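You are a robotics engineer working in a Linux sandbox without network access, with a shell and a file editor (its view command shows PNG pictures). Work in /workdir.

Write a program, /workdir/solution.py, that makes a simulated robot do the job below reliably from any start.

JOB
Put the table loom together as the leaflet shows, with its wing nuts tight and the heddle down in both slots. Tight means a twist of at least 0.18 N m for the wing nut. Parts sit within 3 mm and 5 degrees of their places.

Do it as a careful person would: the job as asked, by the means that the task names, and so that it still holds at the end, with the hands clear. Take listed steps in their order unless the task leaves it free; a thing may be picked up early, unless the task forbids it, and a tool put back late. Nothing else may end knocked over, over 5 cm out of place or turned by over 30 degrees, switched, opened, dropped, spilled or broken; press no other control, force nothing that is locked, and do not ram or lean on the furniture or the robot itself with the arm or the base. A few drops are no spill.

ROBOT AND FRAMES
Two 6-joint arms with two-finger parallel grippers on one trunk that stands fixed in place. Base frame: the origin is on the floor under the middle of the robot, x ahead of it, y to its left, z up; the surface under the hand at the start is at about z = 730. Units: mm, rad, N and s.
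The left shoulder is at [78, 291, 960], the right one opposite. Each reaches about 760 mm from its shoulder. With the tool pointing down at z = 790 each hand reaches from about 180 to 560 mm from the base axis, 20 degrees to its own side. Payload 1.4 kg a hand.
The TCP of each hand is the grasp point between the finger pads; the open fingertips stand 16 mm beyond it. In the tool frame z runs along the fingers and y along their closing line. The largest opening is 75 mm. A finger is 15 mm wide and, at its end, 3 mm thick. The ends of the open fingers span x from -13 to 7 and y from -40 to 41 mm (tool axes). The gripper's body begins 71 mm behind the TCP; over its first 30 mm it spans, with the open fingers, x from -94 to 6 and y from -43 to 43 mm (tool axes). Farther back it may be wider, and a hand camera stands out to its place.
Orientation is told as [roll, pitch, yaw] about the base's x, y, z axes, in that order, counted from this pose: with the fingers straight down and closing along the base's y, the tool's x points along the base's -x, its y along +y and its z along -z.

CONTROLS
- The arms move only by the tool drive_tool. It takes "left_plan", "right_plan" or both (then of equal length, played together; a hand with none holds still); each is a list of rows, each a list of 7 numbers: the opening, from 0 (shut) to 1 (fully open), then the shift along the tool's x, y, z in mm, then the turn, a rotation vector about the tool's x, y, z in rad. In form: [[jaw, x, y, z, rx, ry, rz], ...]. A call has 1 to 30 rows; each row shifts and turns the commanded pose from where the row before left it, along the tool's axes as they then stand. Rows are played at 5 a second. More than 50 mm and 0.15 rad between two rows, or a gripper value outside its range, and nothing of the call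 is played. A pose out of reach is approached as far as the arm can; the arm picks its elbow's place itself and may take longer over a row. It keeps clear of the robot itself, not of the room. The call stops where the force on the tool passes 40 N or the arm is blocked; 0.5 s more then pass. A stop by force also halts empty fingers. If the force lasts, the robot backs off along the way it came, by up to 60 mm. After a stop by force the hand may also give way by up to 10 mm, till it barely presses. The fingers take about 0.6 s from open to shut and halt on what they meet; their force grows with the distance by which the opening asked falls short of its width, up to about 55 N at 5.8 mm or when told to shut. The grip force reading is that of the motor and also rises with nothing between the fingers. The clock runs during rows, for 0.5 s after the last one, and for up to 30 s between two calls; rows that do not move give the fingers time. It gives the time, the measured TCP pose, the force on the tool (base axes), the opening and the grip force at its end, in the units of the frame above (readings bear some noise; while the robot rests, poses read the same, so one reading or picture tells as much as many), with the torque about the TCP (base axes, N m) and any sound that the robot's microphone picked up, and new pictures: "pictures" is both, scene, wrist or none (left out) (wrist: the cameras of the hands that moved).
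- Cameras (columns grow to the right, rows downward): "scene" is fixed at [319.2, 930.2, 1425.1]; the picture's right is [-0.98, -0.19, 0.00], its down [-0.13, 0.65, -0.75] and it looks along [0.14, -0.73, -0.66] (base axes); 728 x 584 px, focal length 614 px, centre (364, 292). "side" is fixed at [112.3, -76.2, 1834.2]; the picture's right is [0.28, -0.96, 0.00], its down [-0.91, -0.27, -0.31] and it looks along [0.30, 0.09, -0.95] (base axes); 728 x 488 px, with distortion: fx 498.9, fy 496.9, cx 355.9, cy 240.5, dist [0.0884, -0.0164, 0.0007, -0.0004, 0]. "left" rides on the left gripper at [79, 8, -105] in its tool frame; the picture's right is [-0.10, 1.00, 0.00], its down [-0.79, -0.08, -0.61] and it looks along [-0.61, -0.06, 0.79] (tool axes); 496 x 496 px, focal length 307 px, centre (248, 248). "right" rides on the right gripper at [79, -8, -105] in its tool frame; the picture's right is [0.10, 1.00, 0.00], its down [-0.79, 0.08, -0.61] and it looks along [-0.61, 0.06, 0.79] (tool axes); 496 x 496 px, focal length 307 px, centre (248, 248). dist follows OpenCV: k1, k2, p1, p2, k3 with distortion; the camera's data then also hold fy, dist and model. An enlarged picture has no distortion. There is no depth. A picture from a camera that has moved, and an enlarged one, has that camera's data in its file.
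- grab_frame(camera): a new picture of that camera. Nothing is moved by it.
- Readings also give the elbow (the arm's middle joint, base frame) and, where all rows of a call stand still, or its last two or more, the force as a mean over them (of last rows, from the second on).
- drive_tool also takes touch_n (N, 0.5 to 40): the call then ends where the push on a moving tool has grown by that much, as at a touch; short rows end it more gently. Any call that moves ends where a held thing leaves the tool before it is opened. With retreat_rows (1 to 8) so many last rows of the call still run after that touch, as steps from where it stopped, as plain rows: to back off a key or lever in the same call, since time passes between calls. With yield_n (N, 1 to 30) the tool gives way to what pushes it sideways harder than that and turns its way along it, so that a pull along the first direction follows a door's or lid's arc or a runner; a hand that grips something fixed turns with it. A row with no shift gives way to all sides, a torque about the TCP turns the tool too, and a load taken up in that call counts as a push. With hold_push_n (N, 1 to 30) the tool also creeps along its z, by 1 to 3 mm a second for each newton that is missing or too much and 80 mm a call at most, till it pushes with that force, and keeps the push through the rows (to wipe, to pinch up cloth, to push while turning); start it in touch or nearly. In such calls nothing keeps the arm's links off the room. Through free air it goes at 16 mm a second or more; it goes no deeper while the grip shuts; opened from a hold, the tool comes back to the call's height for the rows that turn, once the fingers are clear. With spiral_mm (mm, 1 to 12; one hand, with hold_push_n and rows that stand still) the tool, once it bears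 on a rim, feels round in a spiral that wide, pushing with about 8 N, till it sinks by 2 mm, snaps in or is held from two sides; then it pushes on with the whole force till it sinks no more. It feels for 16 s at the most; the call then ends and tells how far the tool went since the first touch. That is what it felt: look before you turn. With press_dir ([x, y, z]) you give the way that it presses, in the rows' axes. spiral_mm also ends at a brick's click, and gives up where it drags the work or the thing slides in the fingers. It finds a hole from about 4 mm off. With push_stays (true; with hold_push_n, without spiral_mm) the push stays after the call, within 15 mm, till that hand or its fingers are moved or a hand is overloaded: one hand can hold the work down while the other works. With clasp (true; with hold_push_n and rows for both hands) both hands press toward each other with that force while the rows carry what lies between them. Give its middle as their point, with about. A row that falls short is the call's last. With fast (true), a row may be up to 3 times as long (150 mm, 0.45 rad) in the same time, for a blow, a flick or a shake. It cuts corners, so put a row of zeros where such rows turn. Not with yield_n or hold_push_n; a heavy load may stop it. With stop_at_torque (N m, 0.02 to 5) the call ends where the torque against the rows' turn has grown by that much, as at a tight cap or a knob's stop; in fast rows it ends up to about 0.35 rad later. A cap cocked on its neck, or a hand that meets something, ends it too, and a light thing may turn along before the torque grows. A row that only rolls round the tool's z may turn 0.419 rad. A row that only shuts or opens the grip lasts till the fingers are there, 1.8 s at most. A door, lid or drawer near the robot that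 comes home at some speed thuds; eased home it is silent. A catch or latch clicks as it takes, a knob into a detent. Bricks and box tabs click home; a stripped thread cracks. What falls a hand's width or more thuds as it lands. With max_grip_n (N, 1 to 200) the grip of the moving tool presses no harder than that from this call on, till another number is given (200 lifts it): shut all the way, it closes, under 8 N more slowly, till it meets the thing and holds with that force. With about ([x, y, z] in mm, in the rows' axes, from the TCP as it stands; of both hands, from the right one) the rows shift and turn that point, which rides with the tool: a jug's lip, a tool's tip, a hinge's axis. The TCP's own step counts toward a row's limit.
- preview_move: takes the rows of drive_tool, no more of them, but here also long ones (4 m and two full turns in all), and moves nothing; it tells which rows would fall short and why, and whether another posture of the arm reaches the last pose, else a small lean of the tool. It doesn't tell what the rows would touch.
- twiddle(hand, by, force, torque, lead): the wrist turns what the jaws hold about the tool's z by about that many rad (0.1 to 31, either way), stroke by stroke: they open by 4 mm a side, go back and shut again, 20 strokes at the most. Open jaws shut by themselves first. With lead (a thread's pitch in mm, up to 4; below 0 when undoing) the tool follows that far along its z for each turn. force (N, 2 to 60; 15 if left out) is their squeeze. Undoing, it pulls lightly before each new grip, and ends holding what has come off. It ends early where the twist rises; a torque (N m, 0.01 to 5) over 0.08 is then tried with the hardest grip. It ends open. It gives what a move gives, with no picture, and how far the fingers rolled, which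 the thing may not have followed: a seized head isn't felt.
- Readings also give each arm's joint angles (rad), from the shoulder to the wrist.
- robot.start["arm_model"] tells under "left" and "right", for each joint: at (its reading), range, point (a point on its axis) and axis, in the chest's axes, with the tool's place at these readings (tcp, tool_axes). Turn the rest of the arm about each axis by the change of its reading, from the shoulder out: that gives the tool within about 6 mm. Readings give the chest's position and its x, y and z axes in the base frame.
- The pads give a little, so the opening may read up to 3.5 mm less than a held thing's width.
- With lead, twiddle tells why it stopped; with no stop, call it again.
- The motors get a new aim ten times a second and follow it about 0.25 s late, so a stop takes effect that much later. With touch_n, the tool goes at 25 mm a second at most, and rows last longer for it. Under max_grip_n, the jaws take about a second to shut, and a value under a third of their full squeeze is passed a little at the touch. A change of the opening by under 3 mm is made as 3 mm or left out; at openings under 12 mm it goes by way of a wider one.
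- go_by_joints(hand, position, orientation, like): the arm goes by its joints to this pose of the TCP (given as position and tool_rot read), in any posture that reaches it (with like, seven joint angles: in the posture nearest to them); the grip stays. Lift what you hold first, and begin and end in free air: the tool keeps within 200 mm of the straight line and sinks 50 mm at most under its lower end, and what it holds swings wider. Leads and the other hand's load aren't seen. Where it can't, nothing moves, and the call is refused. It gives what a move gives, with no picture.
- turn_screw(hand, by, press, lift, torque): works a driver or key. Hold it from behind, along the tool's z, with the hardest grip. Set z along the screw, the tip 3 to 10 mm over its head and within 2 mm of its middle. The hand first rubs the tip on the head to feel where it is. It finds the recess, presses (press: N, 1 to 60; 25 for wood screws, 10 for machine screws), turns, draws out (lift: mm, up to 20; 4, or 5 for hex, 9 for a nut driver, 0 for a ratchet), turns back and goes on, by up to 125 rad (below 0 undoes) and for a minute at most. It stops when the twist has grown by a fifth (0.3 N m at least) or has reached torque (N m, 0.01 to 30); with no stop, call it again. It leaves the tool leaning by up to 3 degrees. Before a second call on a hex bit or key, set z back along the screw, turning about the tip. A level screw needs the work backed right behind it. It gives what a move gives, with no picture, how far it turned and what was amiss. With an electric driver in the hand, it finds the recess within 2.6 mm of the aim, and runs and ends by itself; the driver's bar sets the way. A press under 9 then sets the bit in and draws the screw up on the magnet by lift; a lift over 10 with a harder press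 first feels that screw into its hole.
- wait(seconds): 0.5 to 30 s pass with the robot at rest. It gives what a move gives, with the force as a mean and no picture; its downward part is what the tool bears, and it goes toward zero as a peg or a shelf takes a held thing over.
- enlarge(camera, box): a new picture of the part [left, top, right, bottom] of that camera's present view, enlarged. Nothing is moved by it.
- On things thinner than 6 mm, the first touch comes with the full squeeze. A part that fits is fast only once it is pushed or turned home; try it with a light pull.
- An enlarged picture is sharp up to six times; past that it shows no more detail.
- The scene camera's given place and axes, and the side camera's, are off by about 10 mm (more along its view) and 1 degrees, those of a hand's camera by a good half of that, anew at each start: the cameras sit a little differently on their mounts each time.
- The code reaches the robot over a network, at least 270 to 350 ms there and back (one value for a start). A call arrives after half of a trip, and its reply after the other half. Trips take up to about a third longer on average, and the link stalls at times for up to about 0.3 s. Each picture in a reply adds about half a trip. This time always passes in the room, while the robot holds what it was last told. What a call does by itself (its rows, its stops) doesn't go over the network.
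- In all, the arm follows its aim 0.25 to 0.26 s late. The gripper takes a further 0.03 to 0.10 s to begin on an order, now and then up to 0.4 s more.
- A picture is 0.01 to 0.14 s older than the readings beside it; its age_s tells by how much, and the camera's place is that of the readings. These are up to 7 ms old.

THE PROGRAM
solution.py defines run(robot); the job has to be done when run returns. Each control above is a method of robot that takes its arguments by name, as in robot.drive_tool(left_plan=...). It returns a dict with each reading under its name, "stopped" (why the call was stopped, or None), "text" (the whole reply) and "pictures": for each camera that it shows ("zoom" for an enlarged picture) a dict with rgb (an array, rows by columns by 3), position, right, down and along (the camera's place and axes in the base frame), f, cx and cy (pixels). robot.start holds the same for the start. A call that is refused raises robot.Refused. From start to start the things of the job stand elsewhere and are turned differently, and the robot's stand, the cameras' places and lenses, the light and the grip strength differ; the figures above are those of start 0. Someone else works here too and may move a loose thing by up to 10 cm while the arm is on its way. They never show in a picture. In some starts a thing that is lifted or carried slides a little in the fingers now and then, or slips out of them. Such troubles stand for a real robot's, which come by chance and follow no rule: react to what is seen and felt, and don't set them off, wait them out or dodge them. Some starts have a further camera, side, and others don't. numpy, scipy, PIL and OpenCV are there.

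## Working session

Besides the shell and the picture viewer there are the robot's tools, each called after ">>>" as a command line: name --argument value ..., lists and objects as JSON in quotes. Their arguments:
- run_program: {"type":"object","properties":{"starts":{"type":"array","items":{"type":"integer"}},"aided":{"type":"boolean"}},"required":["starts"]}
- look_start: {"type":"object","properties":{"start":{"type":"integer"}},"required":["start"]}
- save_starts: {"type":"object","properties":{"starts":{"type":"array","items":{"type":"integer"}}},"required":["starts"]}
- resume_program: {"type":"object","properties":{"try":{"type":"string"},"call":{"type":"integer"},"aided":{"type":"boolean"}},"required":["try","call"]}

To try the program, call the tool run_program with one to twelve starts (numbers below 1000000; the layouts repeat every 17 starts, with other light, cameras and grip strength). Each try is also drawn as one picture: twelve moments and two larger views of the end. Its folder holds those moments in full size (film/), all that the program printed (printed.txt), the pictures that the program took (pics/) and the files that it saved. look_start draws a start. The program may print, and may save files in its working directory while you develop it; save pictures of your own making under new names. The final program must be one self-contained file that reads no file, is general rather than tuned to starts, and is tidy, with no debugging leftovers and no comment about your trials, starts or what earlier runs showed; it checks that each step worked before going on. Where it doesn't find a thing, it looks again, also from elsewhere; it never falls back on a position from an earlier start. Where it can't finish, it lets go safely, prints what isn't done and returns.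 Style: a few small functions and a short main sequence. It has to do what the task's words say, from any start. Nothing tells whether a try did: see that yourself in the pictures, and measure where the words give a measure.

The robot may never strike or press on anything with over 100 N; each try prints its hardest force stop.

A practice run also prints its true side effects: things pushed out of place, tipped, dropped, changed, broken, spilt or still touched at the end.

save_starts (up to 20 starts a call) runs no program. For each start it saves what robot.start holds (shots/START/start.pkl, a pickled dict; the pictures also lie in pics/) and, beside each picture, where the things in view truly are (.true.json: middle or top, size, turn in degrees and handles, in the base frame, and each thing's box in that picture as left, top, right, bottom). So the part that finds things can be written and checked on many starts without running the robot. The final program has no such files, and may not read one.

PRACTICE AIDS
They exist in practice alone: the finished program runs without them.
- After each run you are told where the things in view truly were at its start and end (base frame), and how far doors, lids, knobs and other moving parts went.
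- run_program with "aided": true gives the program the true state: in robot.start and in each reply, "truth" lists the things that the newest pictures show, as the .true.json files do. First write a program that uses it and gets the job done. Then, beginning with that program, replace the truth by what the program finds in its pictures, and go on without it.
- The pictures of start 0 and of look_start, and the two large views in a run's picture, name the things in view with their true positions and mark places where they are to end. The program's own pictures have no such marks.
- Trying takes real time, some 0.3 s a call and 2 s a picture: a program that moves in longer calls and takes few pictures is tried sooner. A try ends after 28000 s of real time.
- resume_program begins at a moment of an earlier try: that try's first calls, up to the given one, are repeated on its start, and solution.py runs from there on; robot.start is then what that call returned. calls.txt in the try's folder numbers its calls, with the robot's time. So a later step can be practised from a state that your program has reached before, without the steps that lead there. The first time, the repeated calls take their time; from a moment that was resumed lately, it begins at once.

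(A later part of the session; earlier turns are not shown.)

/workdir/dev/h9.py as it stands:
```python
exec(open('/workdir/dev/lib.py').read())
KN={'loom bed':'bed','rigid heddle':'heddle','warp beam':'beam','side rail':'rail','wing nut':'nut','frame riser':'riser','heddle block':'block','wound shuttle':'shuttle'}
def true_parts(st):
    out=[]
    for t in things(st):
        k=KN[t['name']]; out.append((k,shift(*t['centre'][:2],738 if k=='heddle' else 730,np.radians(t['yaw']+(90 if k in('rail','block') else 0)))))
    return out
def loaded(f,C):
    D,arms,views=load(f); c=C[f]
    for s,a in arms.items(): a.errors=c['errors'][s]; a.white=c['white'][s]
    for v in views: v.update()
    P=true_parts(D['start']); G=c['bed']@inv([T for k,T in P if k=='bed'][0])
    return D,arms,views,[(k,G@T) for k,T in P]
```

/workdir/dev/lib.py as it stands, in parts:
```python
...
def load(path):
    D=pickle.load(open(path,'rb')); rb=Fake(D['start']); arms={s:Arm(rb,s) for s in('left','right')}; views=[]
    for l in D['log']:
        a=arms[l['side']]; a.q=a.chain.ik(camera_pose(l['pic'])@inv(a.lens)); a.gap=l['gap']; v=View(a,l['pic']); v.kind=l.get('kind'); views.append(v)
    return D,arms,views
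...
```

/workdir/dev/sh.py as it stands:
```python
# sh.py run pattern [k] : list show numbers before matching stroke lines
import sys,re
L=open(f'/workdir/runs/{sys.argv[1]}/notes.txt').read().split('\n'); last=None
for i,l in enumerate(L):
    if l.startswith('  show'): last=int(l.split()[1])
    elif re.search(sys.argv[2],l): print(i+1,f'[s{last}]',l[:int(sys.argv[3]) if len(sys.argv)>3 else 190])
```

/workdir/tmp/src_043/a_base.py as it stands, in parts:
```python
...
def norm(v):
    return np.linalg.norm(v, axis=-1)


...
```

```bash
cd /workdir; cat src/k_nuts.py src/l_far.py src/m_main.py; cat dev/save.py dev/mock.py dev/bn.py dev/mk.sh build.sh
```

```text
# ---------------------------------------------------------------- tightening

FORK, WIDE, HALF_TURN = 19.0, 48.0, PI + 0.15
FORK_SLANTS = [(0, 0), (0.12, 0), (0.24, 0), (0, -0.1), (0.2, 0.1), (0, -0.2), (0.2, 0.2), (0.1, -0.28)]  # tilt and lean
TIGHT, FIRM = 0.26, 0.33  # N m beyond the wrist's own friction: the least that counts, and what is aimed at


class Fork:
    """A way to swing a hand half a turn about a nut, with a fingertip on each side of its hub."""

    def __init__(self, arm, nut, tilt, lean):
        out = nut - arm.chain.foot
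        heading = np.arctan2(out[1], out[0])
        self.arm, self.nut, self.tilt, self.idle = arm, nut, tilt, [0.08] * 3
        self.lean = rot(lean * np.array([np.sin(heading), -np.cos(heading), 0] if lean > 0 else [0, -1, 0]))
        self.first, self.last = heading + HALF_TURN / 2, heading - HALF_TURN / 2
        self.slack = min(ease(arm, self.pose(h, 11), 0) for h in np.linspace(self.first, self.last, 9))

    def pose(self, heading, rise, turn=0.0):
        return shift(*self.nut + (0, 0, rise), turn) @ frame(R=self.lean) @ tool_pose((0, 0, 0), heading, self.tilt) @ PINCH

    def swing(self, end, gap, **options):
        """Sets the fingers to a gap and turns them to a heading; wide ones keep higher. True if not stopped."""
        arm, middle = self.arm, (self.first + self.last) / 2
        start = middle + wrap(yaw_of(frame(R=self.lean.T) @ arm.pose(arm.goal) @ frame(R=DOWN)) - middle)
        arm.jaw, rise = gap / 75, 12 if gap == FORK else 21
        path = [arm.joints(self.pose(h, rise)) for h in np.linspace(start, end, int(abs(end - start) / 0.22) + 2)]
        return arm.follow(path, swing=0.27, fast=True, **options)

    def spin(self, wings):
        """Runs the nut down by up to half a turn. Tells how much speaks for its being snug, from 0 to 1."""
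        lag = wrap(wings - self.first, PI)
        if abs(lag) > 0.7:
            self.swing(self.first - (-0.2 - lag) % PI, WIDE)
        if not self.swing(self.last, FORK, stop_at_torque=0.2):
            return 1.0 if "torque" in str(self.arm.reply["stopped"]) else 0.65
        self.idle.append(self.arm.reply[self.arm.side + "_wrist_torque"][2])
        return float(self.torque() > 0.13)

    def wrench(self, wings):
        """Pinches the nut across its wing tips and turns it in small steps until it is firm. Gives the torque."""
        arm, start = self.arm, self.last + 0.35 + (wings + PI / 2 - self.last - 0.35) % PI
        self.swing(start, WIDE)
        arm.move(self.pose(start - 0.3, 9.5, 0.3), step=4)
        arm.grip(0)
        span, peak = arm.gap, 0.0
        for turn in np.linspace(0.15, -0.45, 5):
            arm.move(self.pose(start - 0.3, 9.5, turn))
            note("  step", turn, self.torque(), arm.gap, arm.miss(), arm.reply[arm.side + "_force"])  #dbg
            peak = max(peak, self.torque() * (arm.gap > 25))
            if peak > FIRM or arm.gap < span - 0.5:
                break
        return peak

    def torque(self):
        return self.arm.reply[self.arm.side + "_wrist_torque"][2] - np.median(self.idle)


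def best_fork(bench, nut):
    """The most upright fork with ample slack, or else the one with the most."""
    forks = []
    for (tilt, lean), arm in product(FORK_SLANTS, sorted(bench.arms, key=lambda arm: distance(arm, frame(nut)))):
        fork = Fork(arm, nut, tilt, lean)
        forks.append((fork.slack - bench.doubt(arm, fork.pose(fork.first, 0)) / 30, fork))
        if forks[-1][0] > 0.14:
            break
    return max(forks, key=lambda r: r[0])[1]


def see_nut(bench, view, nut):
    """Measures a nut on its bolt. Gives its pose as the view shows it, or None if it is not seen there."""
    bed = bench.locate([view])
    T, quality, _ = max((fit([view], nut.shape, X, (0.4, 0.4, 2, 0.001, 0.001, 0.3), reaches=(4, 3, 2, 1.5))
                         for X in bed @ nut.seat @ turns(16)[:8]), key=lambda r: r[1])
    show(view, [(nut.shape, T), (bench.loom, bed)], [(nut.shape, T, 0.0)]); record("nut", bench, [view], seat=nut.seat, result=T, quality=quality)  #dbg
    note("nut", quality, (inv(bed) @ T)[2, 3] - 68, 57.3 * yaw_of(T), view.arm.robot.near(T, "nut"))  #dbg
    if quality > 0.33:
        nut.seat = shift(*nut.seat[:2, 3], np.clip((inv(bed) @ T)[2, 3], 68, 74), yaw_of(inv(bed) @ T))
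        return bed @ nut.seat


def tighten(bench, nut):
    """Runs a nut down with the fingers as a fork around its wings, then wrenches it until the wrist feels it tight."""
    nut.tightenings += 1
    fork = best_fork(bench, apply(bench.bed.pose, (*nut.seat[:2, 3], 68)))
    arm, snug, torques = fork.arm, 0.0, [0.0]
    note("TIGHTEN", arm.side, fork.tilt, np.arccos(fork.lean[2, 2]), fork.slack, "call", arm.robot.n)  #dbg
    arm.jaw = WIDE / 75
    bench.travel(arm, reachable(arm, raised(fork.pose(fork.first, 21), 35)))
    for step in range(40):
        seen = see_nut(bench, look(arm), nut)
        if seen is None or max(torques) > FIRM or sum(t > TIGHT for t in torques) > 1 or len(torques) > 5:
            break
        fork.nut, height = seen[:3, 3], nut.seat[2, 3] - 68
        if step == 0:
            stroke(arm, fork.pose(fork.first, 33), 12)
        elif snug >= 1:
            torques.append(fork.wrench(yaw_of(seen)))
            snug = float(torques[-1] > 0.1)
        else:
            snug += fork.spin(yaw_of(seen)) * (height < 2.5) + 0.35 * (height < 0.5)
        note(" turn", snug, arm.miss(), "T", fork.torque(), arm.gap, "t", time.time() % 10000, "call", arm.robot.n)  #dbg
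        fork.swing(fork.first, WIDE)
        arm.trim()
    nut.tight = max(torques) > TIGHT and nut.seat[2, 3] < 70.5
    if not nut.tight:
        bench.mishaps.append((arm, arm.pose()))
    arm.move(reachable(arm, raised(arm.pose(), 40)), step=10)
    if seen is None and all(see_nut(bench, view, nut) is None for view in glances(bench, arm, nut)):
        bench.lose(nut)


# ---------------------------------------------------------------- what lies too far

def rake(bench, part):
    """Draws a part that no grasp reaches nearer, with the flat of the shut fingers laid on its top."""
    def laid(hold):
        return frame(part.pose[:3, 3] + (0, 0, part.shape.skin[:, 2].max() + 8.5)) @ hold

    def worth(hold):
        return min(100 * arm.slack(laid(hold)), room(laid(hold), 0, bench.things(part)) - 3)

    arm = min(bench.arms, key=lambda a: distance(a, part.pose))
    heading = np.arctan2(*(part.pose[:3, 3] - arm.chain.foot)[1::-1])
    hold = max((tool_pose((0, 0, 0), heading + 0.3 * side, tilt) @ shift(yaw=-side * PI / 2) @ shift(8, 0, 5)
                for tilt, side in product(np.arange(0.9, 1.3, 0.025), SIDES)), key=worth)
    count_move(part)
    if worth(hold) < -5:
        raise Trouble(f"the {part.kind} is out of reach")
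    note("RAKE", part.kind, arm.side, distance(arm, part.pose), hold[:3, 2], hold[:3, 3], arm.slack(laid(hold)), worth(hold), "call", arm.robot.n)  #dbg
    bench.travel(arm, reachable(arm, raised(laid(hold), 50)))
    arm.grip(0)
    inspect(bench, arm, part)
    stroke(arm, reachable(arm, raised(laid(hold), 28)), 8)
    inspect(bench, arm, part)
    X = frame(np.clip(arm.miss(), -9, 9)) @ laid(hold)
    note("lag", arm.miss())  #dbg
    stroke(arm, X, 5)
    note("laid", (arm.pose() - laid(hold))[:3, 3], "F", arm.reply[arm.side + "_force"]); show(look(arm), [(part.shape, part.pose)])  #dbg
    arm.move(shift(-75 * np.cos(heading), -75 * np.sin(heading), -5) @ X, step=3)
    note("drawn", (arm.pose() - laid(hold))[:3, 3], "F", arm.reply[arm.side + "_force"]); show(look(arm), [(part.shape, part.pose)])  #dbg
    part.pose = flat(frame((arm.pose() - laid(hold))[:3, 3]) @ part.pose)
    arm.move(raised(arm.pose(), 40), step=6)
    note("TRUE", arm.robot.all())  #dbg
    inspect(bench, arm, part)
    part.pose = flat(part.pose)


def within_reach(bench, bed, slack):
    """Whether, with the bed at that pose, the long parts can be put in and the nuts turned."""
    places = [(kind, bed @ seat) for kind in ("beam", "rail", "shuttle") for seat in SEATS[kind][0]]
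    return (all(any(service(arm, *place) > slack for arm in bench.arms) for place in places)
            and all(best_fork(bench, apply(bed, (*at, 68))).slack > slack for at in BOLTS))


def tow(bench, at, way):
    """Hooks a finger behind a bolt and tows the bed that way."""
    def hook(heading, tilt):
        return tool_pose(apply(bench.bed.pose, (*at, 42)), np.arctan2(way[1], way[0]) + heading, tilt) @ shift(5)

    def worth(arm, *how):
        return min(ease(arm, frame(t * way) @ hook(*how), 0) for t in (0, 1.5)) + min(0, room(hook(*how), 12, things) - 8)

    things = bench.things(bench.bed)
    arm, *how = max(product(bench.arms, (PI / 2, -PI / 2), (0, 0.2, -0.2)), key=lambda w: worth(*w))
    note("TOW", at, way, arm.side, how, worth(arm, *how), "call", arm.robot.n)  #dbg
    arm.jaw = 40 / 75
    bench.travel(arm, reachable(arm, raised(hook(*how), 70)))
    bench.locate([look(arm)])
    stroke(arm, raised(hook(*how), 20), 20)
    arm.grip(12)
    goal, aim = frame(way) @ hook(*how), np.zeros(3)
    for _ in range(4):
        arm.move(frame(aim) @ goal, step=5)
        note("towed", (goal - arm.pose())[:3, 3], "F", arm.reply[arm.side + "_force"])  #dbg
        aim = np.clip(aim + 0.8 * (goal - arm.pose())[:3, 3], -40, 40)
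    let_go(bench, arm, 40)
    bench.set_bed(frame(way / 2) @ bench.bed.pose)
    arm.jaw = 1.0
    views = bench.circle_bed(arm, [(400, 0, 0)])
    bench.set_bed(fit(views, SHAPES["bed top"], bench.bed.pose, (20, 20, 1, 0.004, 0.004, 0.2), None, (), (30, 30, 24, 18, 12, 8), "pale")[0])
    bench.locate(views)
    note("bed now", bench.bed.pose[:2, 3], 57.3 * yaw_of(bench.bed.pose)); show(views[0], [(bench.loom, bench.bed.pose)])  #dbg


def bring_bed(bench):
    """If need be, tows the bed until a hand can swing about each of its bolts."""
    def sweep(goal):
        return [(bench.bed.shape, between(start, goal, t) @ shift(yaw=yaw)) for t, yaw in ((0.5, 0.1), (0.5, -0.1), (1, 0))]

    def in_way(goal):
        return [p for p in bench.loose() if any(clearance(*s, p.shape, p.pose) < 12 for s in sweep(goal))]

    start = bench.bed.pose
    if bench.seated() or within_reach(bench, start, 0.07):
        return
    shifts = sorted(product(range(-120, 50, 10), range(-100, 101, 20)), key=norm)
    goals = list(islice((T for T in (shift(*s) @ start for s in shifts) if within_reach(bench, T, 0.13)), 8))
    if not goals:
        raise Trouble("the bed's bolts are out of reach")
    goal = min(goals, key=lambda T: norm((T - start)[:2, 3]) + sum(p.shape.radius for p in in_way(T)))
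    note("bed goal", goal[:2, 3], [p.kind for p in in_way(goal)])  #dbg
    for part in in_way(goal):
        relay(bench, part, SEATS[part.kind][0][0], sweep(goal))
    for _ in range(8):
        ways = [apply(goal, (*at, 0)) - apply(bench.bed.pose, (*at, 0)) for at in BOLTS]
        at, way = max(zip(BOLTS, ways), key=lambda w: norm(w[1]) + w[1] @ bench.bed.pose[:3, :2] @ w[0] / 135)
        tow(bench, at, way * min(1, 40 / norm(way)))
        if within_reach(bench, bench.bed.pose, 0.08):
            return
    raise Trouble("the bed does not come near enough")


def clear_around(bench):
    """Moves away the nuts and blocks that the finished frame would wall in."""
    walls = [(SHAPES[kind], bench.bed.pose @ seat) for kind in ("rail", "beam", "nut") for seat in SEATS[kind][0]]
    for part in bench.loose("nut", "block"):
        if not bench.seated() and norm((part.pose - bench.bed.pose)[:2, 3]) < 250:
            if not any(take.has_room(bench, take.source, walls) for take in takes(bench, part, part.pose)):
                relay(bench, part, SEATS[part.kind][0][0], [(bench.bed.shape, shift(-40) @ bench.bed.pose)])


# ---------------------------------------------------------------- the job

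def open_seats(bench, kind):
    return [s for s in SEATS[kind][0] if all(norm((s - p.seat)[:2, 3]) > 5 for p in bench.seated(kind))]


def install(bench, kind):
    """Brings one more part of a kind to its seat, or else nearer to it."""
    parts, seats = bench.loose(kind), open_seats(bench, kind)
    if not parts:
        raise Trouble(f"a {kind} is not found")
    plans = [[direct_plan(bench, part, part.pose, seat) for seat in seats] for part in parts]
    costs = np.array([[plan.cost if plan else 7 + norm((part.pose - bench.bed.pose @ seat)[:2, 3]) / 500
                       for seat, plan in zip(seats, row)] for part, row in zip(parts, plans)])
    i, j = min(zip(*linear_sum_assignment(costs)), key=lambda ij: costs[ij])
    if plans[i][j]:
        fit_in(bench, plans[i][j])
    else:
        relay(bench, parts[i], seats[j])


def assemble(bench):
    """Takes the leaflet's steps that are still open, in their order."""
    bring_bed(bench)
    clear_around(bench)
    for kind in SEATS:
        while True:
            slack_nuts = [nut for nut in bench.seated("nut") if not nut.tight and nut.tightenings < 3]
            if slack_nuts:
                tighten(bench, slack_nuts[0])
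            elif open_seats(bench, kind):
                install(bench, kind)
            else:
                break
            save(bench, f"bench{bench.arms[0].robot.n}.pkl")  #dbg


def release(bench):
    """Frees the hand after a mishap: what it still holds goes back to where it lay, or onto bare table."""
    arm, plan = bench.busy, bench.carried
    if arm is None:
        return
    bench.mishaps.append((arm, arm.pose()))
    if plan and plan.part.seat is None and arm.gap > 3:
        spots = free_spots(bench, plan.part) if abs(plan.source[2, 3] - TABLE) > 15 or plan.part.kind == "heddle" else []
        with suppress(Trouble):
            put_down(bench, next(drop_spots(bench, plan, spots, arm), plan.source))
    with suppress(Trouble):
        if bench.carried:
            let_go(bench, arm, arm.gap + 15)


def report(bench):
    missing = [f"{len(open_seats(bench, kind))} x {kind}" for kind in SEATS if open_seats(bench, kind)]
    missing += ["tightening a nut" for nut in bench.seated("nut") if not nut.tight]
    print("Not done: " + ", ".join(missing) if missing else "The loom is put together.")


def run(robot):
    robot = Logged(robot)  #dbg
    bench = Bench(robot)
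    for attempt in range(4):
        try:
            bench.explore(attempt)
            save(bench, f"bench{bench.arms[0].robot.n}.pkl")  #dbg
            assemble(bench)
            break
        except Trouble as trouble:
            note("TROUBLE", trouble, "call", robot.n, robot.all())  #dbg
            print(f"Looking again: {trouble}.")
            release(bench)
    for arm in bench.arms:
        with suppress(Trouble):
            bench.park(arm)
    report(bench)
    robot.grab_frame(camera="scene"); note("END", robot.all())  #dbg
def save(bench,name='bench.pkl'):
    def flatten(o): return {k:v for k,v in o.__dict__.items() if k not in('shape','chain','robot','reply','optics')}
    d=dict(arms=[dict(flatten(a),optics=dict(f=a.optics['f'])) for a in bench.arms],chains=[a.chain.__dict__ for a in bench.arms],parts=[flatten(p) for p in bench.parts],bed=flatten(bench.bed),busy=None if bench.busy is None else bench.arms.index(bench.busy),bare=None if bench.bare is None else np.packbits(bench.bare>0))
    pickle.dump(d,open(name,'wb'))
def restore(robot,path):
    d=pickle.load(open(path,'rb')); b=Bench.__new__(Bench); b.arms=[]
    for fa,fc in zip(d['arms'],d['chains']):
        a=Arm.__new__(Arm); a.__dict__.update(fa); a.chain=Chain.__new__(Chain); a.chain.__dict__.update(fc); a.robot=robot; a.jaw_sent=a.jaw; b.arms.append(a)
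    def part(f):
        p=Part(f['kind'],f['pose']); p.__dict__.update(f); return p
    b.parts=[part(f) for f in d['parts']]; b.bed=part(d['bed']); b.busy=None if d['busy'] is None else b.arms[d['busy']]
    [setattr(p,"on_stand",p.kind=="heddle" and abs(p.pose[2,3]-738)<3) for p in b.parts]; b.loom=b.bed.shape; b.carried=None; b.mishaps=[]
    b.bare=np.float32(np.unpackbits(d['bare'])[:GRID[...,0].size].reshape(GRID.shape[:2])) if d.get('bare') is not None else None
    for p in b.seated()[:1]: b.fix(p,p.seat)
    return b
CAP=68*60
class Logged:
    def __init__(s,r,n=0): n or pickle.dump(r.start,open('start.pkl','wb')); s.r=r; s.start=r.start; s.Refused=r.Refused; s.n=n; s.t0=time.time()
    truth=()
    def short(s,t): return f"{t['name'].split()[-1]}{[round(v) for v in t['centre']]} {t['yaw']:.0f}/{t.get('tilt')}"
    def near(s,T,kind=''): return [s.short(t) for t in s.truth if norm(np.array(t['centre'][:2])-T[:2,3])<30 and t['name'].endswith(kind)]
    def all(s): return '; '.join(s.short(t) for t in s.truth)
    def __getattr__(s,name):
        f=getattr(s.r,name)
        def g(**k):
            out=f(**k); s.n+=1
            if time.time()-s.t0>CAP: note('END CAP',s.all()); raise SystemError('dev cap')
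            if out.get('truth') and name=='grab_frame': t=out['truth']; s.truth=t['things'] if isinstance(t,dict) else t
            if name not in('grab_frame','enlarge'):
                extra=[l for l in out['text'].split('\n') if not l.startswith(('left_','right_','clock','chest','stopped')) and 'joints allow' not in l and 'out of reach' not in l]
                extra=[l for l in extra if not l.startswith('stops so far')]
                if extra: note('TEXT',s.n,extra)
                open('replies.txt','a').write(f"#{s.n} {name} {[(a,len(b) if a.endswith('plan') else b) for a,b in k.items()]}\n{out['text']}\n")
            return out
        return g
MID={'bed':39.5,'shuttle':8.5,'riser':7,'rail':16,'beam':11.5,'nut':9,'block':21,'heddle':34}
def true_error(bench,bed):
    """estimate minus truth of the held part's centre, in the true bed's axes; and true tilt"""
    plan=bench.carried; held=plan.held; arm=plan.arm; k=plan.part.kind; T=arm.pose()@held; c=apply(T,(0,0,MID[k]))
    tb=[t for t in arm.robot.truth if t['name']=='loom bed']; tp=[t for t in arm.robot.truth if t['name'].endswith(k) and norm(np.array(t['centre'])-c)<30]
    if not tb or not tp: return None
    B=shift(*tb[0]['centre'][:2],730,yaw_of(bed)+wrap(np.radians(tb[0]['yaw'])-yaw_of(bed),PI))
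    return np.r_[apply(inv(bed),c)-apply(inv(B),tp[0]['centre']),tp[0]['tilt']].round(1)
def record(tag,bench,views,**k):
    arm=views[0].arm
    with open('records.pkl','ab') as f:
        pickle.dump(dict(tag=tag,views=[(v.n,v.gap) for v in views],side=arm.side,bed=bench.bed.pose,parts=[(p.kind,p.pose,p.seat) for p in bench.parts],
            truth=arm.robot.truth,force=arm.reply[arm.side+'_force'],call=arm.robot.n,shown=SHOWN[0],**k),f)
exec(open('/workdir/dev/h9.py').read()); exec(open('/workdir/dev/save.py').read())
import faulthandler; faulthandler.dump_traceback_later(int(os.environ.get("TL",500)),exit=True)
os.chdir('/workdir/tmp')
def save(*a): pass
def record(*a,**k): pass
def show(*a,**k): pass
def true_error(*a): pass
def note(*a):
    if a[0] in os.environ.get('V','').split(','): print(*a)
IMG=np.random.RandomState(0).randint(100,110,(496,496,3)).astype(np.uint8)
class View0(View):
    def __init__(s,arm,p):
        s.arm,s.q,s.gap=arm,arm.q,arm.gap; s.rgb,s.f=IMG,307; s.centre=np.array([248,248.]); s.size=np.array([496,496]); s.n=0; s.update()
View=View0
def search(views,shape,start,*a,**k): return start,0.8,0.0
def fit(views,shape,start,spread,*a,**k):
    if shape is SHAPES['nut'] and spread[0]==0.4: return raised(start,-0.9),0.8,np.eye(6)
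    return start,0.8,np.eye(6)
def match(kind,views,T,others=()): return T,0.8
class Mock:
    class Refused(Exception): pass
    n=0; rows=0
    def near(s,*a): return ''
    def all(s): return ""
    def setup(s,b): s.b=b; s.X={a.side:a.chain.fk(a.q) for a in b.arms}; s.q={a.side:a.q for a in b.arms}; s.gap={'left':75,'right':75}; s.tq=0; s.clock=0
    def reply(s):
        r=dict(stopped=None,text='',clock=s.clock)
        for k,X in s.X.items():
            X=s.b.arms[k=='right'].chain.fk(s.q[k])
            r[k+'_position']=X[:3,3]; r[k+'_tool_rot']=Rotation.from_matrix(X[:3,:3]@DOWN).as_euler('xyz'); r[k+'_finger_gap']=s.gap[k]; r[k+'_force']=[0,0,0]; r[k+'_wrist_torque']=[0,0,s.tq]
        return r
    def drive_tool(s,left_plan=None,right_plan=None,fast=False,**o):
        s.n+=1; side='left' if left_plan else 'right'; rows=left_plan or right_plan; assert 1<=len(rows)<=30; s.rows+=len(rows)
        arm=s.b.arms[side=='right']
        for r in rows:
            assert all(type(v) is float for v in r) and 0<=r[0]<=1
            if norm(r[1:4])>50*(1+2*fast) or norm(r[4:])>0.15*(1+2*fast): print('ROW TOO LONG',norm(r[1:4]),norm(r[4:]),[f.function for f in pyinspect.stack()[1:7]])
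            s.X[side]=s.X[side]@twist(np.array(r[1:])); q=arm.chain.ik(s.X[side]); s.q[side]=np.clip(s.q[side],q-0.9*Arm.FRICTION,q+0.9*Arm.FRICTION)
        q=arm.chain.ik(s.X[side])
        if arm.leeway(arm.pose(q))<-2: print('BODY',arm.leeway(arm.pose(q)),[f.function for f in pyinspect.stack()[1:7]])
        fs=[f.function for f in pyinspect.stack(0)]
        s.gap[side]=75*rows[-1][0] or (30 if 'wrench' in fs else 12.5 if s.b.carried is None else s.b.carried.grasp.settled.width)
        s.tq=s.tq+0.15 if 'wrench' in fs else 0
        return s.reply()
    def pic(s,side):
        C=s.b.arms[side=='right'].chain.fk(s.q[side])@s.b.arms[side=='right'].lens; s.n+=1
        return dict(position=C[:3,3],right=C[:3,0],down=C[:3,1],along=C[:3,2])
    def grab_frame(s,camera): return dict(pictures={camera:s.pic(camera)})
    def enlarge(s,camera,box):
        assert 0<=box[0]<box[2]<=496 and 0<=box[1]<box[3]<=496,box
        return dict(pictures={'zoom':s.pic(camera)})
for n in sys.argv[1:]:
    t0=time.time(); m=Mock(); b=restore(m,n if n.endswith('pkl') else f'b{n}.pkl'); m.setup(b)
    for a in b.arms: a.read(m.reply()); a.anchor()
    try: assemble(b)
    except Trouble as t: print('TROUBLE',t); release(b)
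    report(b); print(n,'calls',m.n,'rows',m.rows,round(time.time()-t0),'s',flush=True)
exec(open('/workdir/dev/bm.py').read())
def recs(run):
    out=[]
    with open(f'/workdir/runs/{run}/records.pkl','rb') as f:
        while True:
            try: out.append(pickle.load(f))
            except EOFError: return out
_C={}
def state(run,r,base=None):
    """bench, arm, views for a new-style record"""
    if run not in _C: _C[run]=first_bench(base or run),hand_pics(run)[1 if base else 0:]
    b,pics=_C[run]; arm=b.arms[r['side']=='right']; b.parts=[]; b.bed.pose=r['bed'].copy()
    for k,pose,seat in r['parts']:
        p=Part(k,pose); p.seat=seat; b.parts.append(p)
    key=(run,len(b.seated()))
    if _C.get('key')!=key:
        b.loom=b.bed.shape
        for p in b.seated()[:1]: b.fix(p,p.seat)
        _C['key']=key
    return b,arm,[view_of(arm,pics[n-1],gap) for n,gap in r['views']]
def crop(v,items,centre,half=60,z=5,others=()):
    u=v.project(centre); l,t=(u-half).astype(int); M=np.float32([[z,0,-l*z+(z-1)/2],[0,z,-t*z+(z-1)/2]])
    img=cv2.warpAffine(v.rgb,M,(2*half*z,2*half*z),flags=cv2.INTER_CUBIC)
    for k,(S,T) in enumerate(items):
        i,w=outline(v,S,T,[*others,*hand_of(v,S)])
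        for p in v.project(apply(T,S.points[i])): cv2.circle(img,tuple(np.rint(M@np.r_[p,1]).astype(int)),1,[(0,255,0),(255,0,255),(0,255,255)][k],-1)
    return img
def sheet(ims,cols,path='/workdir/tmp/a.png'):
    ims=ims+[np.zeros_like(ims[0])]*(-len(ims)%cols)
    cv2.imwrite(path,np.vstack([np.hstack(ims[i:i+cols]) for i in range(0,len(ims),cols)])[...,::-1])
#!/bin/bash
# mk.sh RUN CALL : build a solution that resumes from a saved bench
cd /workdir
cat > tmp/resume_main.py <<EOF
def run(robot):
    robot = Logged(robot, $2)
    bench = restore(robot, '/workdir/runs/$1/bench$2.pkl')
    for arm in bench.arms: arm.read(robot.start); arm.anchor()
    for attempt in range(${3:-2}):
        try:
            if attempt: bench.explore(attempt)
            assemble(bench)
            break
        except Trouble as trouble:
            note("TROUBLE", trouble, "call", robot.n, robot.all())
            release(bench)
    for arm in bench.arms:
        with suppress(Trouble):
            bench.park(arm)
    report(bench)
    robot.grab_frame(camera="scene"); note("END", robot.all())
EOF
./build.sh dev/save.py tmp/resume_main.py
#!/bin/bash
# build.sh main_file : sources + a main
cd /workdir; cat src/[a-y]_*.py "$@" > solution.py
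```

```bash
cd /workdir; cat dev/bm.py dev/h9.py | head -60; ls shots | head -50; cat > tmp/q1.py <<'EOF'
import pickle,glob,json,numpy as np
np.set_printoptions(precision=0,suppress=True,linewidth=200)
for d in sorted(glob.glob('/workdir/shots/*'),key=lambda s:(int(s.split('/')[-1])%17,int(s.split('/')[-1]))):
    n=int(d.split('/')[-1]); s=pickle.load(open(d+'/start.pkl','rb')); p=s['pictures']['scene']
    t=json.load(open(glob.glob(d+'/pics/*scene.true.json')[0])); t=t['things'] if isinstance(t,dict) else t
    b=[x for x in t if x['name']=='loom bed']
    if not b: print(n,'no bed',np.array(p['position'])); continue
    b=b[0]; r=np.array(b['centre'])-p['position']; az=np.degrees(np.arctan2(r[1],r[0]))
    print(n%17,n,np.array(p['position']),round(p['f']),p['rgb'].shape,'bed',np.array(b['centre']),round(b['yaw']),'dist',round(np.linalg.norm(r)),'elev',round(np.degrees(np.arcsin(-r[2]/np.linalg.norm(r)))),'off plane',round(abs((az-b['yaw']+90)%180-90)),'side' in s['pictures'] and np.array(s['pictures']['side']['position']), 'dist' in p)
EOF
python tmp/q1.py
```

```text
exec(open('/workdir/dev/lib.py').read()); exec(open('/workdir/dev/save.py').read())
import json
from PIL import Image
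def note(*a): pass
def picture(path):
    d=json.load(open(path[:-4]+'.json')); d['rgb']=np.array(Image.open(path).convert('RGB')); return d
def view_of(arm,path,gap=75):
    p=picture(path); arm.q=arm.chain.ik(camera_pose(p)@inv(arm.lens)); arm.gap=gap; return View(arm,p)
def hand_pics(run):
    return [f for f in sorted(glob.glob(f'/workdir/runs/{run}/pics/*.png'),key=lambda f:int(os.path.basename(f).split('_')[0])) if os.path.basename(f).split('_')[1][:-4] in('left','right','zoom') and not os.path.basename(f).startswith('000')]
def records(run):
    out=[]
    with open(f'/workdir/runs/{run}/measures.pkl','rb') as f:
        while True:
            try: out.append(pickle.load(f))
            except EOFError: return out
def first_bench(run):
    return restore(None,min(glob.glob(f'/workdir/runs/{run}/bench*.pkl'),key=lambda f:int(os.path.basename(f)[5:-4])))
_B={}
def setup(run,r):
    if run not in _B: _B[run]=first_bench(run),hand_pics(run)
    b,pics=_B[run]; arm=b.arms[r['side']=='right']; b.parts=[]; b.bed.pose=r['before'][1].copy()
    key=(run,len(r['seated']))
    for k,s in r['seated']:
        p=Part(k,b.bed.pose@s); p.seat=s; b.parts.append(p)
    if _B.get('key')!=key:
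        b.loom=b.bed.shape
        for p in b.parts[:1]: b.fix(p,p.seat)
        _B['key']=key
    return b,arm,[view_of(arm,pics[n-1],gap) for n,gap in r['views']]
def terr(r,T,bed):
    k=r['kind']; c=apply(T,(0,0,MID[k]))
    tb=[t for t in r['truth'] if t['name']=='loom bed']; tp=sorted([t for t in r['truth'] if t['name'].endswith(k) and norm(np.array(t['centre'])-c)<30],key=lambda t:norm(np.array(t['centre'])-c))
    if not tb or not tp: return None
    B=shift(*tb[0]['centre'][:2],730,yaw_of(bed)+wrap(np.radians(tb[0]['yaw'])-yaw_of(bed),PI))
    return apply(inv(bed),c)-apply(inv(B),tp[0]['centre'])
def true_bed(R,j):
    """true bed pose with the yaw refined from risers seated on it at any moment at which it lay the same"""
    tb=[t for t in R[j]['truth'] if t['name']=='loom bed']
    if not tb: return None
    tb=tb[0]; y=np.radians(tb['yaw']); y+=round((yaw_of(R[j]['bed'])-y)/PI)*PI; B=shift(*tb['centre'][:2],730,y); P={}
    for r in R:
        o=[t for t in r['truth'] if t['name']=='loom bed']
        if o and o[0]['centre']==tb['centre'] and o[0]['yaw']==tb['yaw']:
            for t in r['truth']:
                if t['name'].endswith(('riser','nut')) and t['centre'][2]>750:
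                    p=apply(inv(B),t['centre'])[:2]
                    for at in BOLTS:
                        if norm(p-at)<3 and (t['centre'][2]==757 or t['centre'][2]==807): P[(at,tuple(t['centre']))]=p
    A=[np.diag([1/.3,1/.3,1/.005])]; b=[np.zeros(3)]
    for (at,_),p in P.items():
        s=0.42*np.sqrt(sum(k[0]==at for k in P)); A.append(np.array([[1,0,-at[1]],[0,1,at[0]]])/s); b.append((p-at)/s)
    d=np.linalg.lstsq(np.vstack(A),np.concatenate(b),rcond=None)[0]
    return B@shift(d[0],d[1],0,d[2])
def cases(runs,most=4):
    out=[]
    for run in runs:
        R=records(run); n=0
        for j,r in enumerate(R):
            n=n+1 if j and np.array_equal(r['target'],R[j-1]['target']) else 0
0
1
10
1000
1001
102
11
115
119
12
13
132
14
15
16
17
18
19
2
3
30
34
4
47
5
51
6
64
68
7
8
81
85
9
98
0 0 [ 319.  930. 1425.] 614 (584, 728, 3) bed [427. 194. 770.] -96 dist 991 elev 41 off plane 14 [ 112.  -76. 1834.] False
0 17 [ 283.  788. 1640.] 599 (584, 728, 3) bed [427. 194. 770.] -96 dist 1064 elev 55 off plane 20 [ 612.  194. 1883.] False
0 34 [ 607.  938. 1477.] 634 (584, 728, 3) bed [427. 194. 770.] -96 dist 1042 elev 43 off plane 8 [ 256.  245. 1872.] False
0 51 [ 782. -538. 1606.] 628 (584, 728, 3) bed [427. 194. 770.] -96 dist 1166 elev 46 off plane 32 [ 102. -207. 2175.] False
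0 68 [  62. 1186. 1578.] 802 (584, 728, 3) bed [427. 194. 770.] -96 dist 1330 elev 37 off plane 26 [ 116.  269. 2201.] False
0 85 [ 817.  793. 1515.] 548 (584, 728, 3) bed [427. 194. 770.] -96 dist 1033 elev 46 off plane 27 [ 169.  220. 1860.] False
0 102 [ 646.  858. 1508.] 537 (584, 728, 3) bed [427. 194. 770.] -96 dist 1017 elev 47 off plane 12 [ 292.  176. 1890.] False
0 119 [ 689.  849. 1512.] 546 (584, 728, 3) bed [427. 194. 770.] -96 dist 1024 elev 46 off plane 16 [ 252.  297. 1870.] False
1 1 [ 680.  642. 1573.] 642 (584, 728, 3) bed [339.  69. 770.] -16 dist 1044 elev 50 off plane 75 [  11.   76. 2163.] False
1 18 [ 672.  597. 1616.] 636 (584, 728, 3) bed [339.  69. 770.] -16 dist 1051 elev 54 off plane 74 [ 198.  168. 1839.] False
2 2 [ 188. -602. 1416.] 760 (584, 728, 3) bed [322. 173. 770.] -5 dist 1018 elev 39 off plane 85 [ 145.  194. 1831.] False
2 19 [ 715. -323. 1615.] 636 (584, 728, 3) bed [322. 173. 770.] -5 dist 1055 elev 53 off plane 47 [ -12.  275. 1777.] False
3 3 [ 169.  886. 1475.] 621 (584, 728, 3) bed [388.  97. 770.] -99 dist 1080 elev 41 off plane 24 [ 692.  -26. 1848.] False
4 4 [ 689. -366. 1726.] 582 (584, 728, 3) bed [432. 161. 770.] -89 dist 1122 elev 58 off plane 25 [ 160.   78. 1892.] False
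5 5 [ 633.  710. 1559.] 686 (584, 728, 3) bed [467.   0. 770.] -89 dist 1075 elev 47 off plane 14 [ 194. -112. 1840.] False
6 6 [ 244. -568. 1660.] 700 (584, 728, 3) bed [476.  27. 770.] -89 dist 1095 elev 54 off plane 22 [ 151.   57. 2198.] False
7 7 [ 212.  653. 1648.] 512 (584, 728, 3) bed [386.  69. 770.] -92 dist 1068 elev 55 off plane 19 [ 637. -268. 2153.] False
8 8 [ 748. -706. 1910.] 802 (584, 728, 3) bed [346.  69. 770.] -83 dist 1436 elev 53 off plane 20 [  30.  287. 2166.] False
9 9 [ 795.  807. 1394.] 621 (584, 728, 3) bed [453. 116. 770.] 108 dist 992 elev 39 off plane 44 [ 158.  113. 1860.] False
10 10 [ 618.  808. 1381.] 662 (584, 728, 3) bed [420. 125. 770.] -90 dist 938 elev 41 off plane 16 [ 254.  222. 1831.] False
11 11 [ 294. -774. 1374.] 682 (584, 728, 3) bed [453. -14. 770.] 87 dist 984 elev 38 off plane 9 [ 258.  238. 1800.] False
12 12 [ 104. -423. 1704.] 584 (584, 728, 3) bed [471. 119. 770.] -94 dist 1140 elev 55 off plane 30 [ 286.  143. 1893.] False
13 13 [ 876. -666. 1956.] 802 (584, 728, 3) bed [522. 100. 770.] -93 dist 1455 elev 55 off plane 28 [ 169.   69. 1829.] False
13 30 [ 102. 1038. 2242.] 802 (584, 728, 3) bed [522. 100. 770.] -93 dist 1796 elev 55 off plane 27 [ 246. -217. 1791.] False
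13 47 [ 420.  854. 1391.] 608 (584, 728, 3) bed [522. 100. 770.] -93 dist 982 elev 39 off plane 11 [ 117.  -37. 2176.] False
13 64 [ 434.  776. 1492.] 573 (584, 728, 3) bed [522. 100. 770.] -93 dist 993 elev 47 off plane 10 [ 695.  -86. 1815.] False
13 81 [ 525.  777. 1489.] 570 (584, 728, 3) bed [522. 100. 770.] -93 dist 987 elev 47 off plane 3 [  98. -191. 2126.] False
13 98 [ 274.  611. 1652.] 586 (584, 728, 3) bed [522. 100. 770.] -93 dist 1049 elev 57 off plane 29 [ 124.  -99. 2177.] False
13 115 [ 333.  587. 1677.] 568 (584, 728, 3) bed [522. 100. 770.] -93 dist 1046 elev 60 off plane 24 [ 240.   -0. 1864.] False
13 132 [ 499.  869. 1388.] 616 (584, 728, 3) bed [522. 100. 770.] -93 dist 987 elev 39 off plane 5 [ 360.  292. 1821.] False
14 14 [-180.  540. 1956.] 802 (584, 728, 3) bed [470.  25. 770.] -90 dist 1448 elev 55 off plane 52 [ 575. -281. 2195.] False
14 1000 [ 273. -569. 1685.] 575 (584, 728, 3) bed [470.  25. 770.] -90 dist 1109 elev 56 off plane 18 [ 493.    9. 1882.] False
15 15 [ 718.  596. 1572.] 633 (584, 728, 3) bed [370.  89. 770.] -90 dist 1011 elev 52 off plane 34 [ 195.  177. 1840.] False
15 1001 [ 614.  591. 1628.] 564 (584, 728, 3) bed [370.  89. 770.] -90 dist 1024 elev 57 off plane 26 [ 118.  163. 1827.] False
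16 16 [  20. -747. 1421.] 675 (584, 728, 3) bed [345.  61. 770.] 1 dist 1087 elev 37 off plane 67 [  14.  297. 2159.] False
```

```bash
cd /workdir; cp -r src tmp/src_044; cat dev/sub.py; python - <<'EOF'
import pickle
s=pickle.load(open('/workdir/shots/0/start.pkl','rb'))
for k,v in s['arm_model']['left'].items(): print(k,v)
EOF
python dev/sh.py 044_start1764 "PLAN|TOW|bed goal|bed now|TROUBLE" 330 | head -60
```

```text
def sub(path,*pairs):
    s=open(path).read()
    for a,b in zip(pairs[::2],pairs[1::2]):
        assert s.count(a)==1,(path,a,s.count(a))
        s=s.replace(a,b)
    open(path,'w').write(s)
at [0.46618, 0.13509, 0.0, 1.66051, 1.34094, 1.5804, 0.46147]
range [[-2.58309, 3.01942], [-1.53589, 2.05949], [0.0, 0.0], [0.03491, 3.05433], [-1.53589, 1.53589], [0.03491, 3.10669], [-2.05949, 2.05949]]
point [[60.0, 300.0, -40.9], [77.9, 291.0, 0.0], [77.9, 291.0, 0.0], [109.6, 275.0, 261.6], [334.9, 161.6, 265.4], [370.6, 143.7, 191.6], [335.6, 161.7, 156.1]]
axis [[0.0, 0.0, -1.0], [0.4495, 0.8933, 0.0], [0.0, 0.0, 0.0], [0.4495, 0.8933, 0.0], [0.4495, 0.8933, 0.0], [0.8933, -0.4495, 0.005], [-0.0088, -0.0063, 0.9999]]
slides [False, False, False, False, False, False, False]
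tcp [292.7, 162.8, 24.8]
tool_axes [[-1.0, 0.0048, -0.0087], [0.0047, 1.0, 0.0064], [0.0088, 0.0063, -0.9999]]
22 [sNone] bed goal [456.55  98.32] ['riser', 'nut']
23 [sNone] PLAN riser left [376.  72.] [400. 460. 730.] 0.0 -0.29 call 53 t 7631.39
36 [s3] PLAN nut left [375. -29.] [380. 520. 730.] 0.0 -0.28 call 73 t 7670.51
49 [s6] TOW (105, -85) [-40.   0.   0.] left [1.5707963267948966, 0.2] 0.3 call 94
56 [s6] bed now [507.54  91.06] -101.19
58 [s7] TOW (-105, -85) [-39.98  -1.25   0.  ] left [1.5707963267948966, 0] 0.3 call 108
65 [s7] bed now [488.58  92.3 ] -94.07
67 [s8] TOW (-105, -85) [-32.89   5.42   0.  ] left [1.5707963267948966, 0] 0.3 call 121
74 [s8] bed now [473.21 101.4 ] -87.4
76 [s9] TOW (105, -85) [-27.99   6.25   0.  ] left [1.5707963267948966, 0] 0.3 call 134
83 [s9] bed now [461.96 100.96] -92.1
85 [s10] PLAN shuttle right [ 648. -221.] [ 380. -140.  730.] 1.8 2.17 call 147 t 7777.0
100 [s15] TROUBLE the hand does not get at the shuttle call 161 bed[457, 102, 770] -92/0; riser[492, -407, 737] 33/0; riser[453, -360, 737] -83/0; riser[397, 461, 737] -128/0; riser[794, -228, 737] 78/0; rail[518, 391, 746] -87/0; rail[613, 475, 746] -98/0; beam[558, 273, 741] -4/0; beam[530, 337, 741] -2/0; block[489, -255, 751] 114/0; b
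121 [s15] PLAN shuttle right [ 647. -222.] [ 380. -140.  730.] 1.8 2.18 call 196 t 7866.66
134 [s18] PLAN shuttle right [ 385. -138.] [421. 102. 750.] 0.45 0.54 call 213 t 7899.17
162 [s25] PLAN riser right [ 456. -364.] [372.  -1. 750.] 0.0 0.0 call 236 t 7934.17
184 [s30] PLAN riser left [403. 461.] [381. 211. 750.] 0.0 0.01 call 263 t 7974.03
204 [s35] PLAN riser right [ 494. -412.] [543.  -8. 750.] 0.68 0.75 call 288 t 8010.54
241 [s46] PLAN riser right [ 730. -241.] [380. -80. 730.] 1.32 1.5 call 330 t 8088.42
257 [s50] PLAN riser left [390. -73.] [548. 204. 750.] 0.45 0.46 call 354 t 8122.68
277 [s55] PLAN rail left [523. 390.] [467. 205. 764.] 0.0 0.05 call 380 t 8163.83
299 [s60] PLAN rail left [619. 473.] [457.  -6. 764.] 1.2 1.23 call 401 t 8200.55
344 [s70] PLAN beam left [536. 336.] [378.  99. 782.] 0.0 0.06 call 437 t 8289.31
369 [s75] PLAN beam left [563. 272.] [547.  95. 782.] 0.9 1.32 call 462 t 8351.26
398 [s82] PLAN nut right [ 422. -296.] [374.  -2. 804.] 0.0 0.0 call 488 t 8429.78
487 [s104] PLAN nut left [380. 518.] [380. 212. 804.] 0.0 0.01 call 569 t 8754.91
573 [s125] PLAN nut right [ 442. -162.] [546.  -7. 804.] 0.68 0.79 call 646 t 9004.83
589 [s129] TROUBLE the nut is not in the hand call 666 bed[457, 102, 770] -92/0; riser[539, -6, 757] 75/0; riser[369, 0, 757] 30/0; riser[376, 210, 757] -120/0; riser[546, 204, 757] 61/0; rail[461, 207, 780] -92/0; rail[454, -4, 780] -92/0; beam[542, 98, 793] -92/0; beam[373, 105, 793] -92/0; block[489, -255, 751] 114/0; block[505, -141, 7
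597 [s129] PLAN nut right [448. -91.] [532. -14. 804.] 0.68 1.25 call 704 t 9113.56
614 [s134] TROUBLE the nut is not in the hand call 723 bed[452, 98, 770] -94/0; riser[530, -13, 757] 73/0; riser[360, 0, 757] 28/0; riser[375, 210, 757] -122/0; riser[545, 196, 757] 59/0; rail[461, 203, 780] -94/0; rail[445, -7, 780] -94/0; beam[537, 91, 793] -94/0; beam[368, 105, 793] -94/0; block[489, -255, 751] 114/0; block[505, -141, 7
623 [s134] PLAN nut right [ 428. -112.] [532. -14. 804.] 0.68 0.76 call 762 t 9212.46
626 [s135] TROUBLE the nut is not where it should be call 765 bed[452, 98, 770] -94/0; riser[530, -13, 757] 73/0; riser[360, 0, 757] 28/0; riser[375, 210, 757] -122/0; riser[545, 196, 757] 59/0; rail[461, 203, 780] -94/0; rail[445, -7, 780] -94/0; beam[537, 91, 793] -94/0; beam[368, 105, 793] -94/0; block[489, -255, 751] 114/0; block[505, 
```

```bash
cd /workdir; python dev/sh.py 044_start1765 "PLAN nut|HALT|TROUBLE|gripped|lifted" 200 | sed -n 18,70p; python dev/sh.py 044_start1766 "found|spare|TROUBLE" 150 | head -90
```

```text
198 [s37] lifted 23.2
217 [s42] gripped 23.2 23.8
218 [s42] lifted 23.2
237 [s47] gripped 25.2 26.0
238 [s47] lifted 25.2
257 [s52] gripped 25.2 26.0
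258 [s52] lifted 25.2
289 [s59] PLAN nut right [ 357. -246.] [377. -77. 804.] 0.0 0.01 call 334 t 8185.54
295 [s61] gripped 13.6 14.66
296 [s61] lifted 13.6
375 [s80] PLAN nut left [314.  47.] [376. 135. 804.] 0.0 0.09 call 413 t 8472.18
381 [s82] gripped 13.6 14.66
382 [s82] lifted 13.6
470 [s103] PLAN nut right [ 578. -310.] [547. -76. 804.] 0.45 0.66 call 502 t 8744.19
476 [s105] gripped 13.3 14.66
477 [s105] lifted 13.3
518 [s115] HALT stopped in row 14 (right hand): the held thing left the tool; the commanded pose is now the measured one []
531 [s118] HALT stopped in row 18 (right hand): the held thing left the tool; the commanded pose is now the measured one []
560 [s125] HALT stopped in row 16 (right hand): the held thing left the tool; the commanded pose is now the measured one []
587 [s130] PLAN nut right [ 711. -154.] [380. 240. 730.] 2.26 2.5 call 608 t 9135.99
596 [s133] gripped 2.6 31.59
597 [s133] lifted 2.6
598 [s133] TROUBLE the nut is not in the hand call 621 bed[469, 25, 770] -91/0; riser[553, -81, 757] -93/0; riser[385, 132, 757] -61/0; riser[382, -79, 757] 46/0; riser[556, 129, 757] 159/0; rail[468, -80, 780] 
605 [s133] PLAN nut right [ 722. -151.] [300.  20. 730.] 2.11 3.3 call 659 t 9228.24
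614 [s136] HALT stopped in row 14 (right hand): the force on the tool passed its limit at 40 N (the readings are from after the stop); the commanded pose is now the measured one []
618 [s137] HALT stopped in row 11 (right hand): the force on the tool passed its limit at 40 N (the readings are from after the stop); the commanded pose is now the measured one []
622 [s138] TROUBLE the hand does not get at the nut call 676 bed[469, 25, 770] -91/0; riser[553, -81, 757] -93/0; riser[385, 132, 757] -61/0; riser[382, -79, 757] 46/0; riser[556, 129, 757] 159/0; rail[468, -80,
630 [s138] PLAN nut right [ 721. -151.] [300. -40. 730.] 1.32 3.98 call 712 t 9319.57
636 [s140] gripped 12.5 14.66
637 [s140] lifted 12.5
643 [s141] PLAN nut left [303. -35.] [546. 132. 804.] 0.0 0.6 call 733 t 9353.43
649 [s143] gripped 13.6 14.66
650 [s143] lifted 13.6
711 [s158] HALT stopped in row 18 (left hand): the held thing left the tool; the commanded pose is now the measured one []
716 [s159] HALT stopped in row 14 (left hand): the held thing left the tool; the commanded pose is now the measured one []
743 [s163] HALT stopped in row 8 (left hand): the torque grew by the amount asked; the commanded pose is now the measured one []
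759 [s167] gripped 21.5 22.0
760 [s167] lifted 21.5
783 [s173] gripped 49.3 50.0
784 [s173] lifted 49.3
793 [s175] HALT stopped in row 3 (right hand): the force on the tool changed by as much as was asked; the commanded pose now lies on the row's line, as far along as the tool got []
807 [s179] gripped 7.0 11.16
808 [s179] lifted 7.0
947 [s207] gripped 7.2 7.6
948 [s207] lifted 7.0
1053 [s228] TROUBLE the heddle does not go on call 1009 bed[469, 25, 770] -91/0; riser[553, -81, 757] -93/0; riser[385, 132, 757] -61/0; riser[383, -79, 757] 46/0; riser[556, 129, 757] 159/0; rail[468, -80, 780] 
4 [sNone] found riser [285. -94. 730.] 0.64
5 [sNone] found riser [ 451. -365.  730.] 0.63
6 [sNone] found heddle [548. 149. 738.] 0.63
7 [sNone] found shuttle [ 554. -184.  730.] 0.61
8 [sNone] found riser [ 360. -181.  730.] 0.58
9 [sNone] found riser [ 424. -205.  730.] 0.57
10 [sNone] found rail [321. 498. 730.] 0.57
11 [sNone] found block [234. -23. 730.] 0.54
12 [sNone] found block [ 289. -283.  730.] 0.54
13 [sNone] found nut [ 316. -401.  730.] 0.53
14 [sNone] found beam [372. 270. 730.] 0.53
15 [sNone] found nut [ 430. -142.  730.] 0.5
16 [sNone] found rail [363. 397. 730.] 0.49
17 [sNone] found nut [ 379. -122.  730.] 0.48
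18 [sNone] found beam [345. 335. 730.] 0.48
19 [sNone] found nut [ 582. -292.  730.] 0.47
20 [sNone] spare rail [584. 176. 730.] 0.27
21 [sNone] spare heddle [496. 143. 738.] 0.27
22 [sNone] spare heddle [358. 413. 738.] 0.24
28 [s2] TROUBLE the block is not where it should be call 62 bed[370, 89, 770] -90/0; riser[273, -96, 737] -165/0; riser[347, -183, 737] -114/0; riser[438, -36
30 [s2] found riser [ 359. -182.  730.] 0.63
31 [s2] found riser [ 423. -206.  730.] 0.62
32 [s2] found heddle [548. 150. 738.] 0.61
33 [s2] found shuttle [ 555. -185.  730.] 0.6
34 [s2] found riser [ 451. -366.  730.] 0.59
35 [s2] found riser [285. -96. 730.] 0.58
36 [s2] found rail [321. 498. 730.] 0.57
37 [s2] found block [ 288. -284.  730.] 0.55
38 [s2] found beam [372. 270. 730.] 0.53
39 [s2] found beam [345. 335. 730.] 0.52
40 [s2] found block [235. -22. 730.] 0.52
41 [s2] found nut [ 430. -143.  730.] 0.48
42 [s2] found rail [363. 397. 730.] 0.47
43 [s2] found nut [ 316. -401.  730.] 0.46
44 [s2] found nut [ 582. -293.  730.] 0.45
45 [s2] found nut [ 378. -123.  730.] 0.45
46 [s2] spare rail [535. 155. 730.] 0.29
47 [s2] spare heddle [500. 161. 738.] 0.23
48 [s2] spare heddle [331. 365. 738.] 0.21
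70 [s8] TROUBLE the shuttle is not where it should be call 125 bed[370, 89, 770] -90/0; riser[273, -96, 737] -165/0; riser[347, -183, 737] -114/0; riser[438, 
72 [s8] found shuttle [ 517. -203.  730.] 0.63
73 [s8] found heddle [548. 150. 738.] 0.62
74 [s8] found riser [ 359. -183.  730.] 0.62
75 [s8] found riser [ 424. -207.  730.] 0.6
76 [s8] found riser [ 451. -366.  730.] 0.59
77 [s8] found riser [285. -96. 730.] 0.58
78 [s8] found rail [322. 498. 730.] 0.57
79 [s8] found block [ 288. -284.  730.] 0.55
80 [s8] found block [ 300. -161.  730.] 0.53
81 [s8] found beam [372. 270. 730.] 0.52
82 [s8] found beam [345. 335. 730.] 0.5
83 [s8] found nut [ 316. -401.  730.] 0.47
84 [s8] found nut [ 380. -124.  730.] 0.47
85 [s8] found rail [364. 396. 730.] 0.47
86 [s8] found nut [ 582. -293.  730.] 0.46
87 [s8] found nut [ 431. -144.  730.] 0.45
88 [s8] spare rail [535. 150. 730.] 0.28
89 [s8] spare heddle [500. 161. 738.] 0.23
90 [s8] spare heddle [363. 414. 738.] 0.21
584 [s127] TROUBLE the nut is not where it should be call 659 bed[367, 88, 770] -91/0; riser[284, 194, 757] -119/0; riser[454, 192, 757] -82/0; riser[281, -17, 7
586 [s127] found heddle [547. 150. 738.] 0.65
587 [s127] found block [ 288. -284.  730.] 0.6
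588 [s127] found block [ 300. -160.  730.] 0.54
589 [s127] found nut [ 582. -292.  730.] 0.46
590 [s127] spare heddle [498. 158. 738.] 0.27
594 [s128] TROUBLE the nut is not where it should be call 698 bed[367, 88, 770] -91/0; riser[284, 194, 757] -119/0; riser[454, 192, 757] -82/0; riser[281, -17, 7
```

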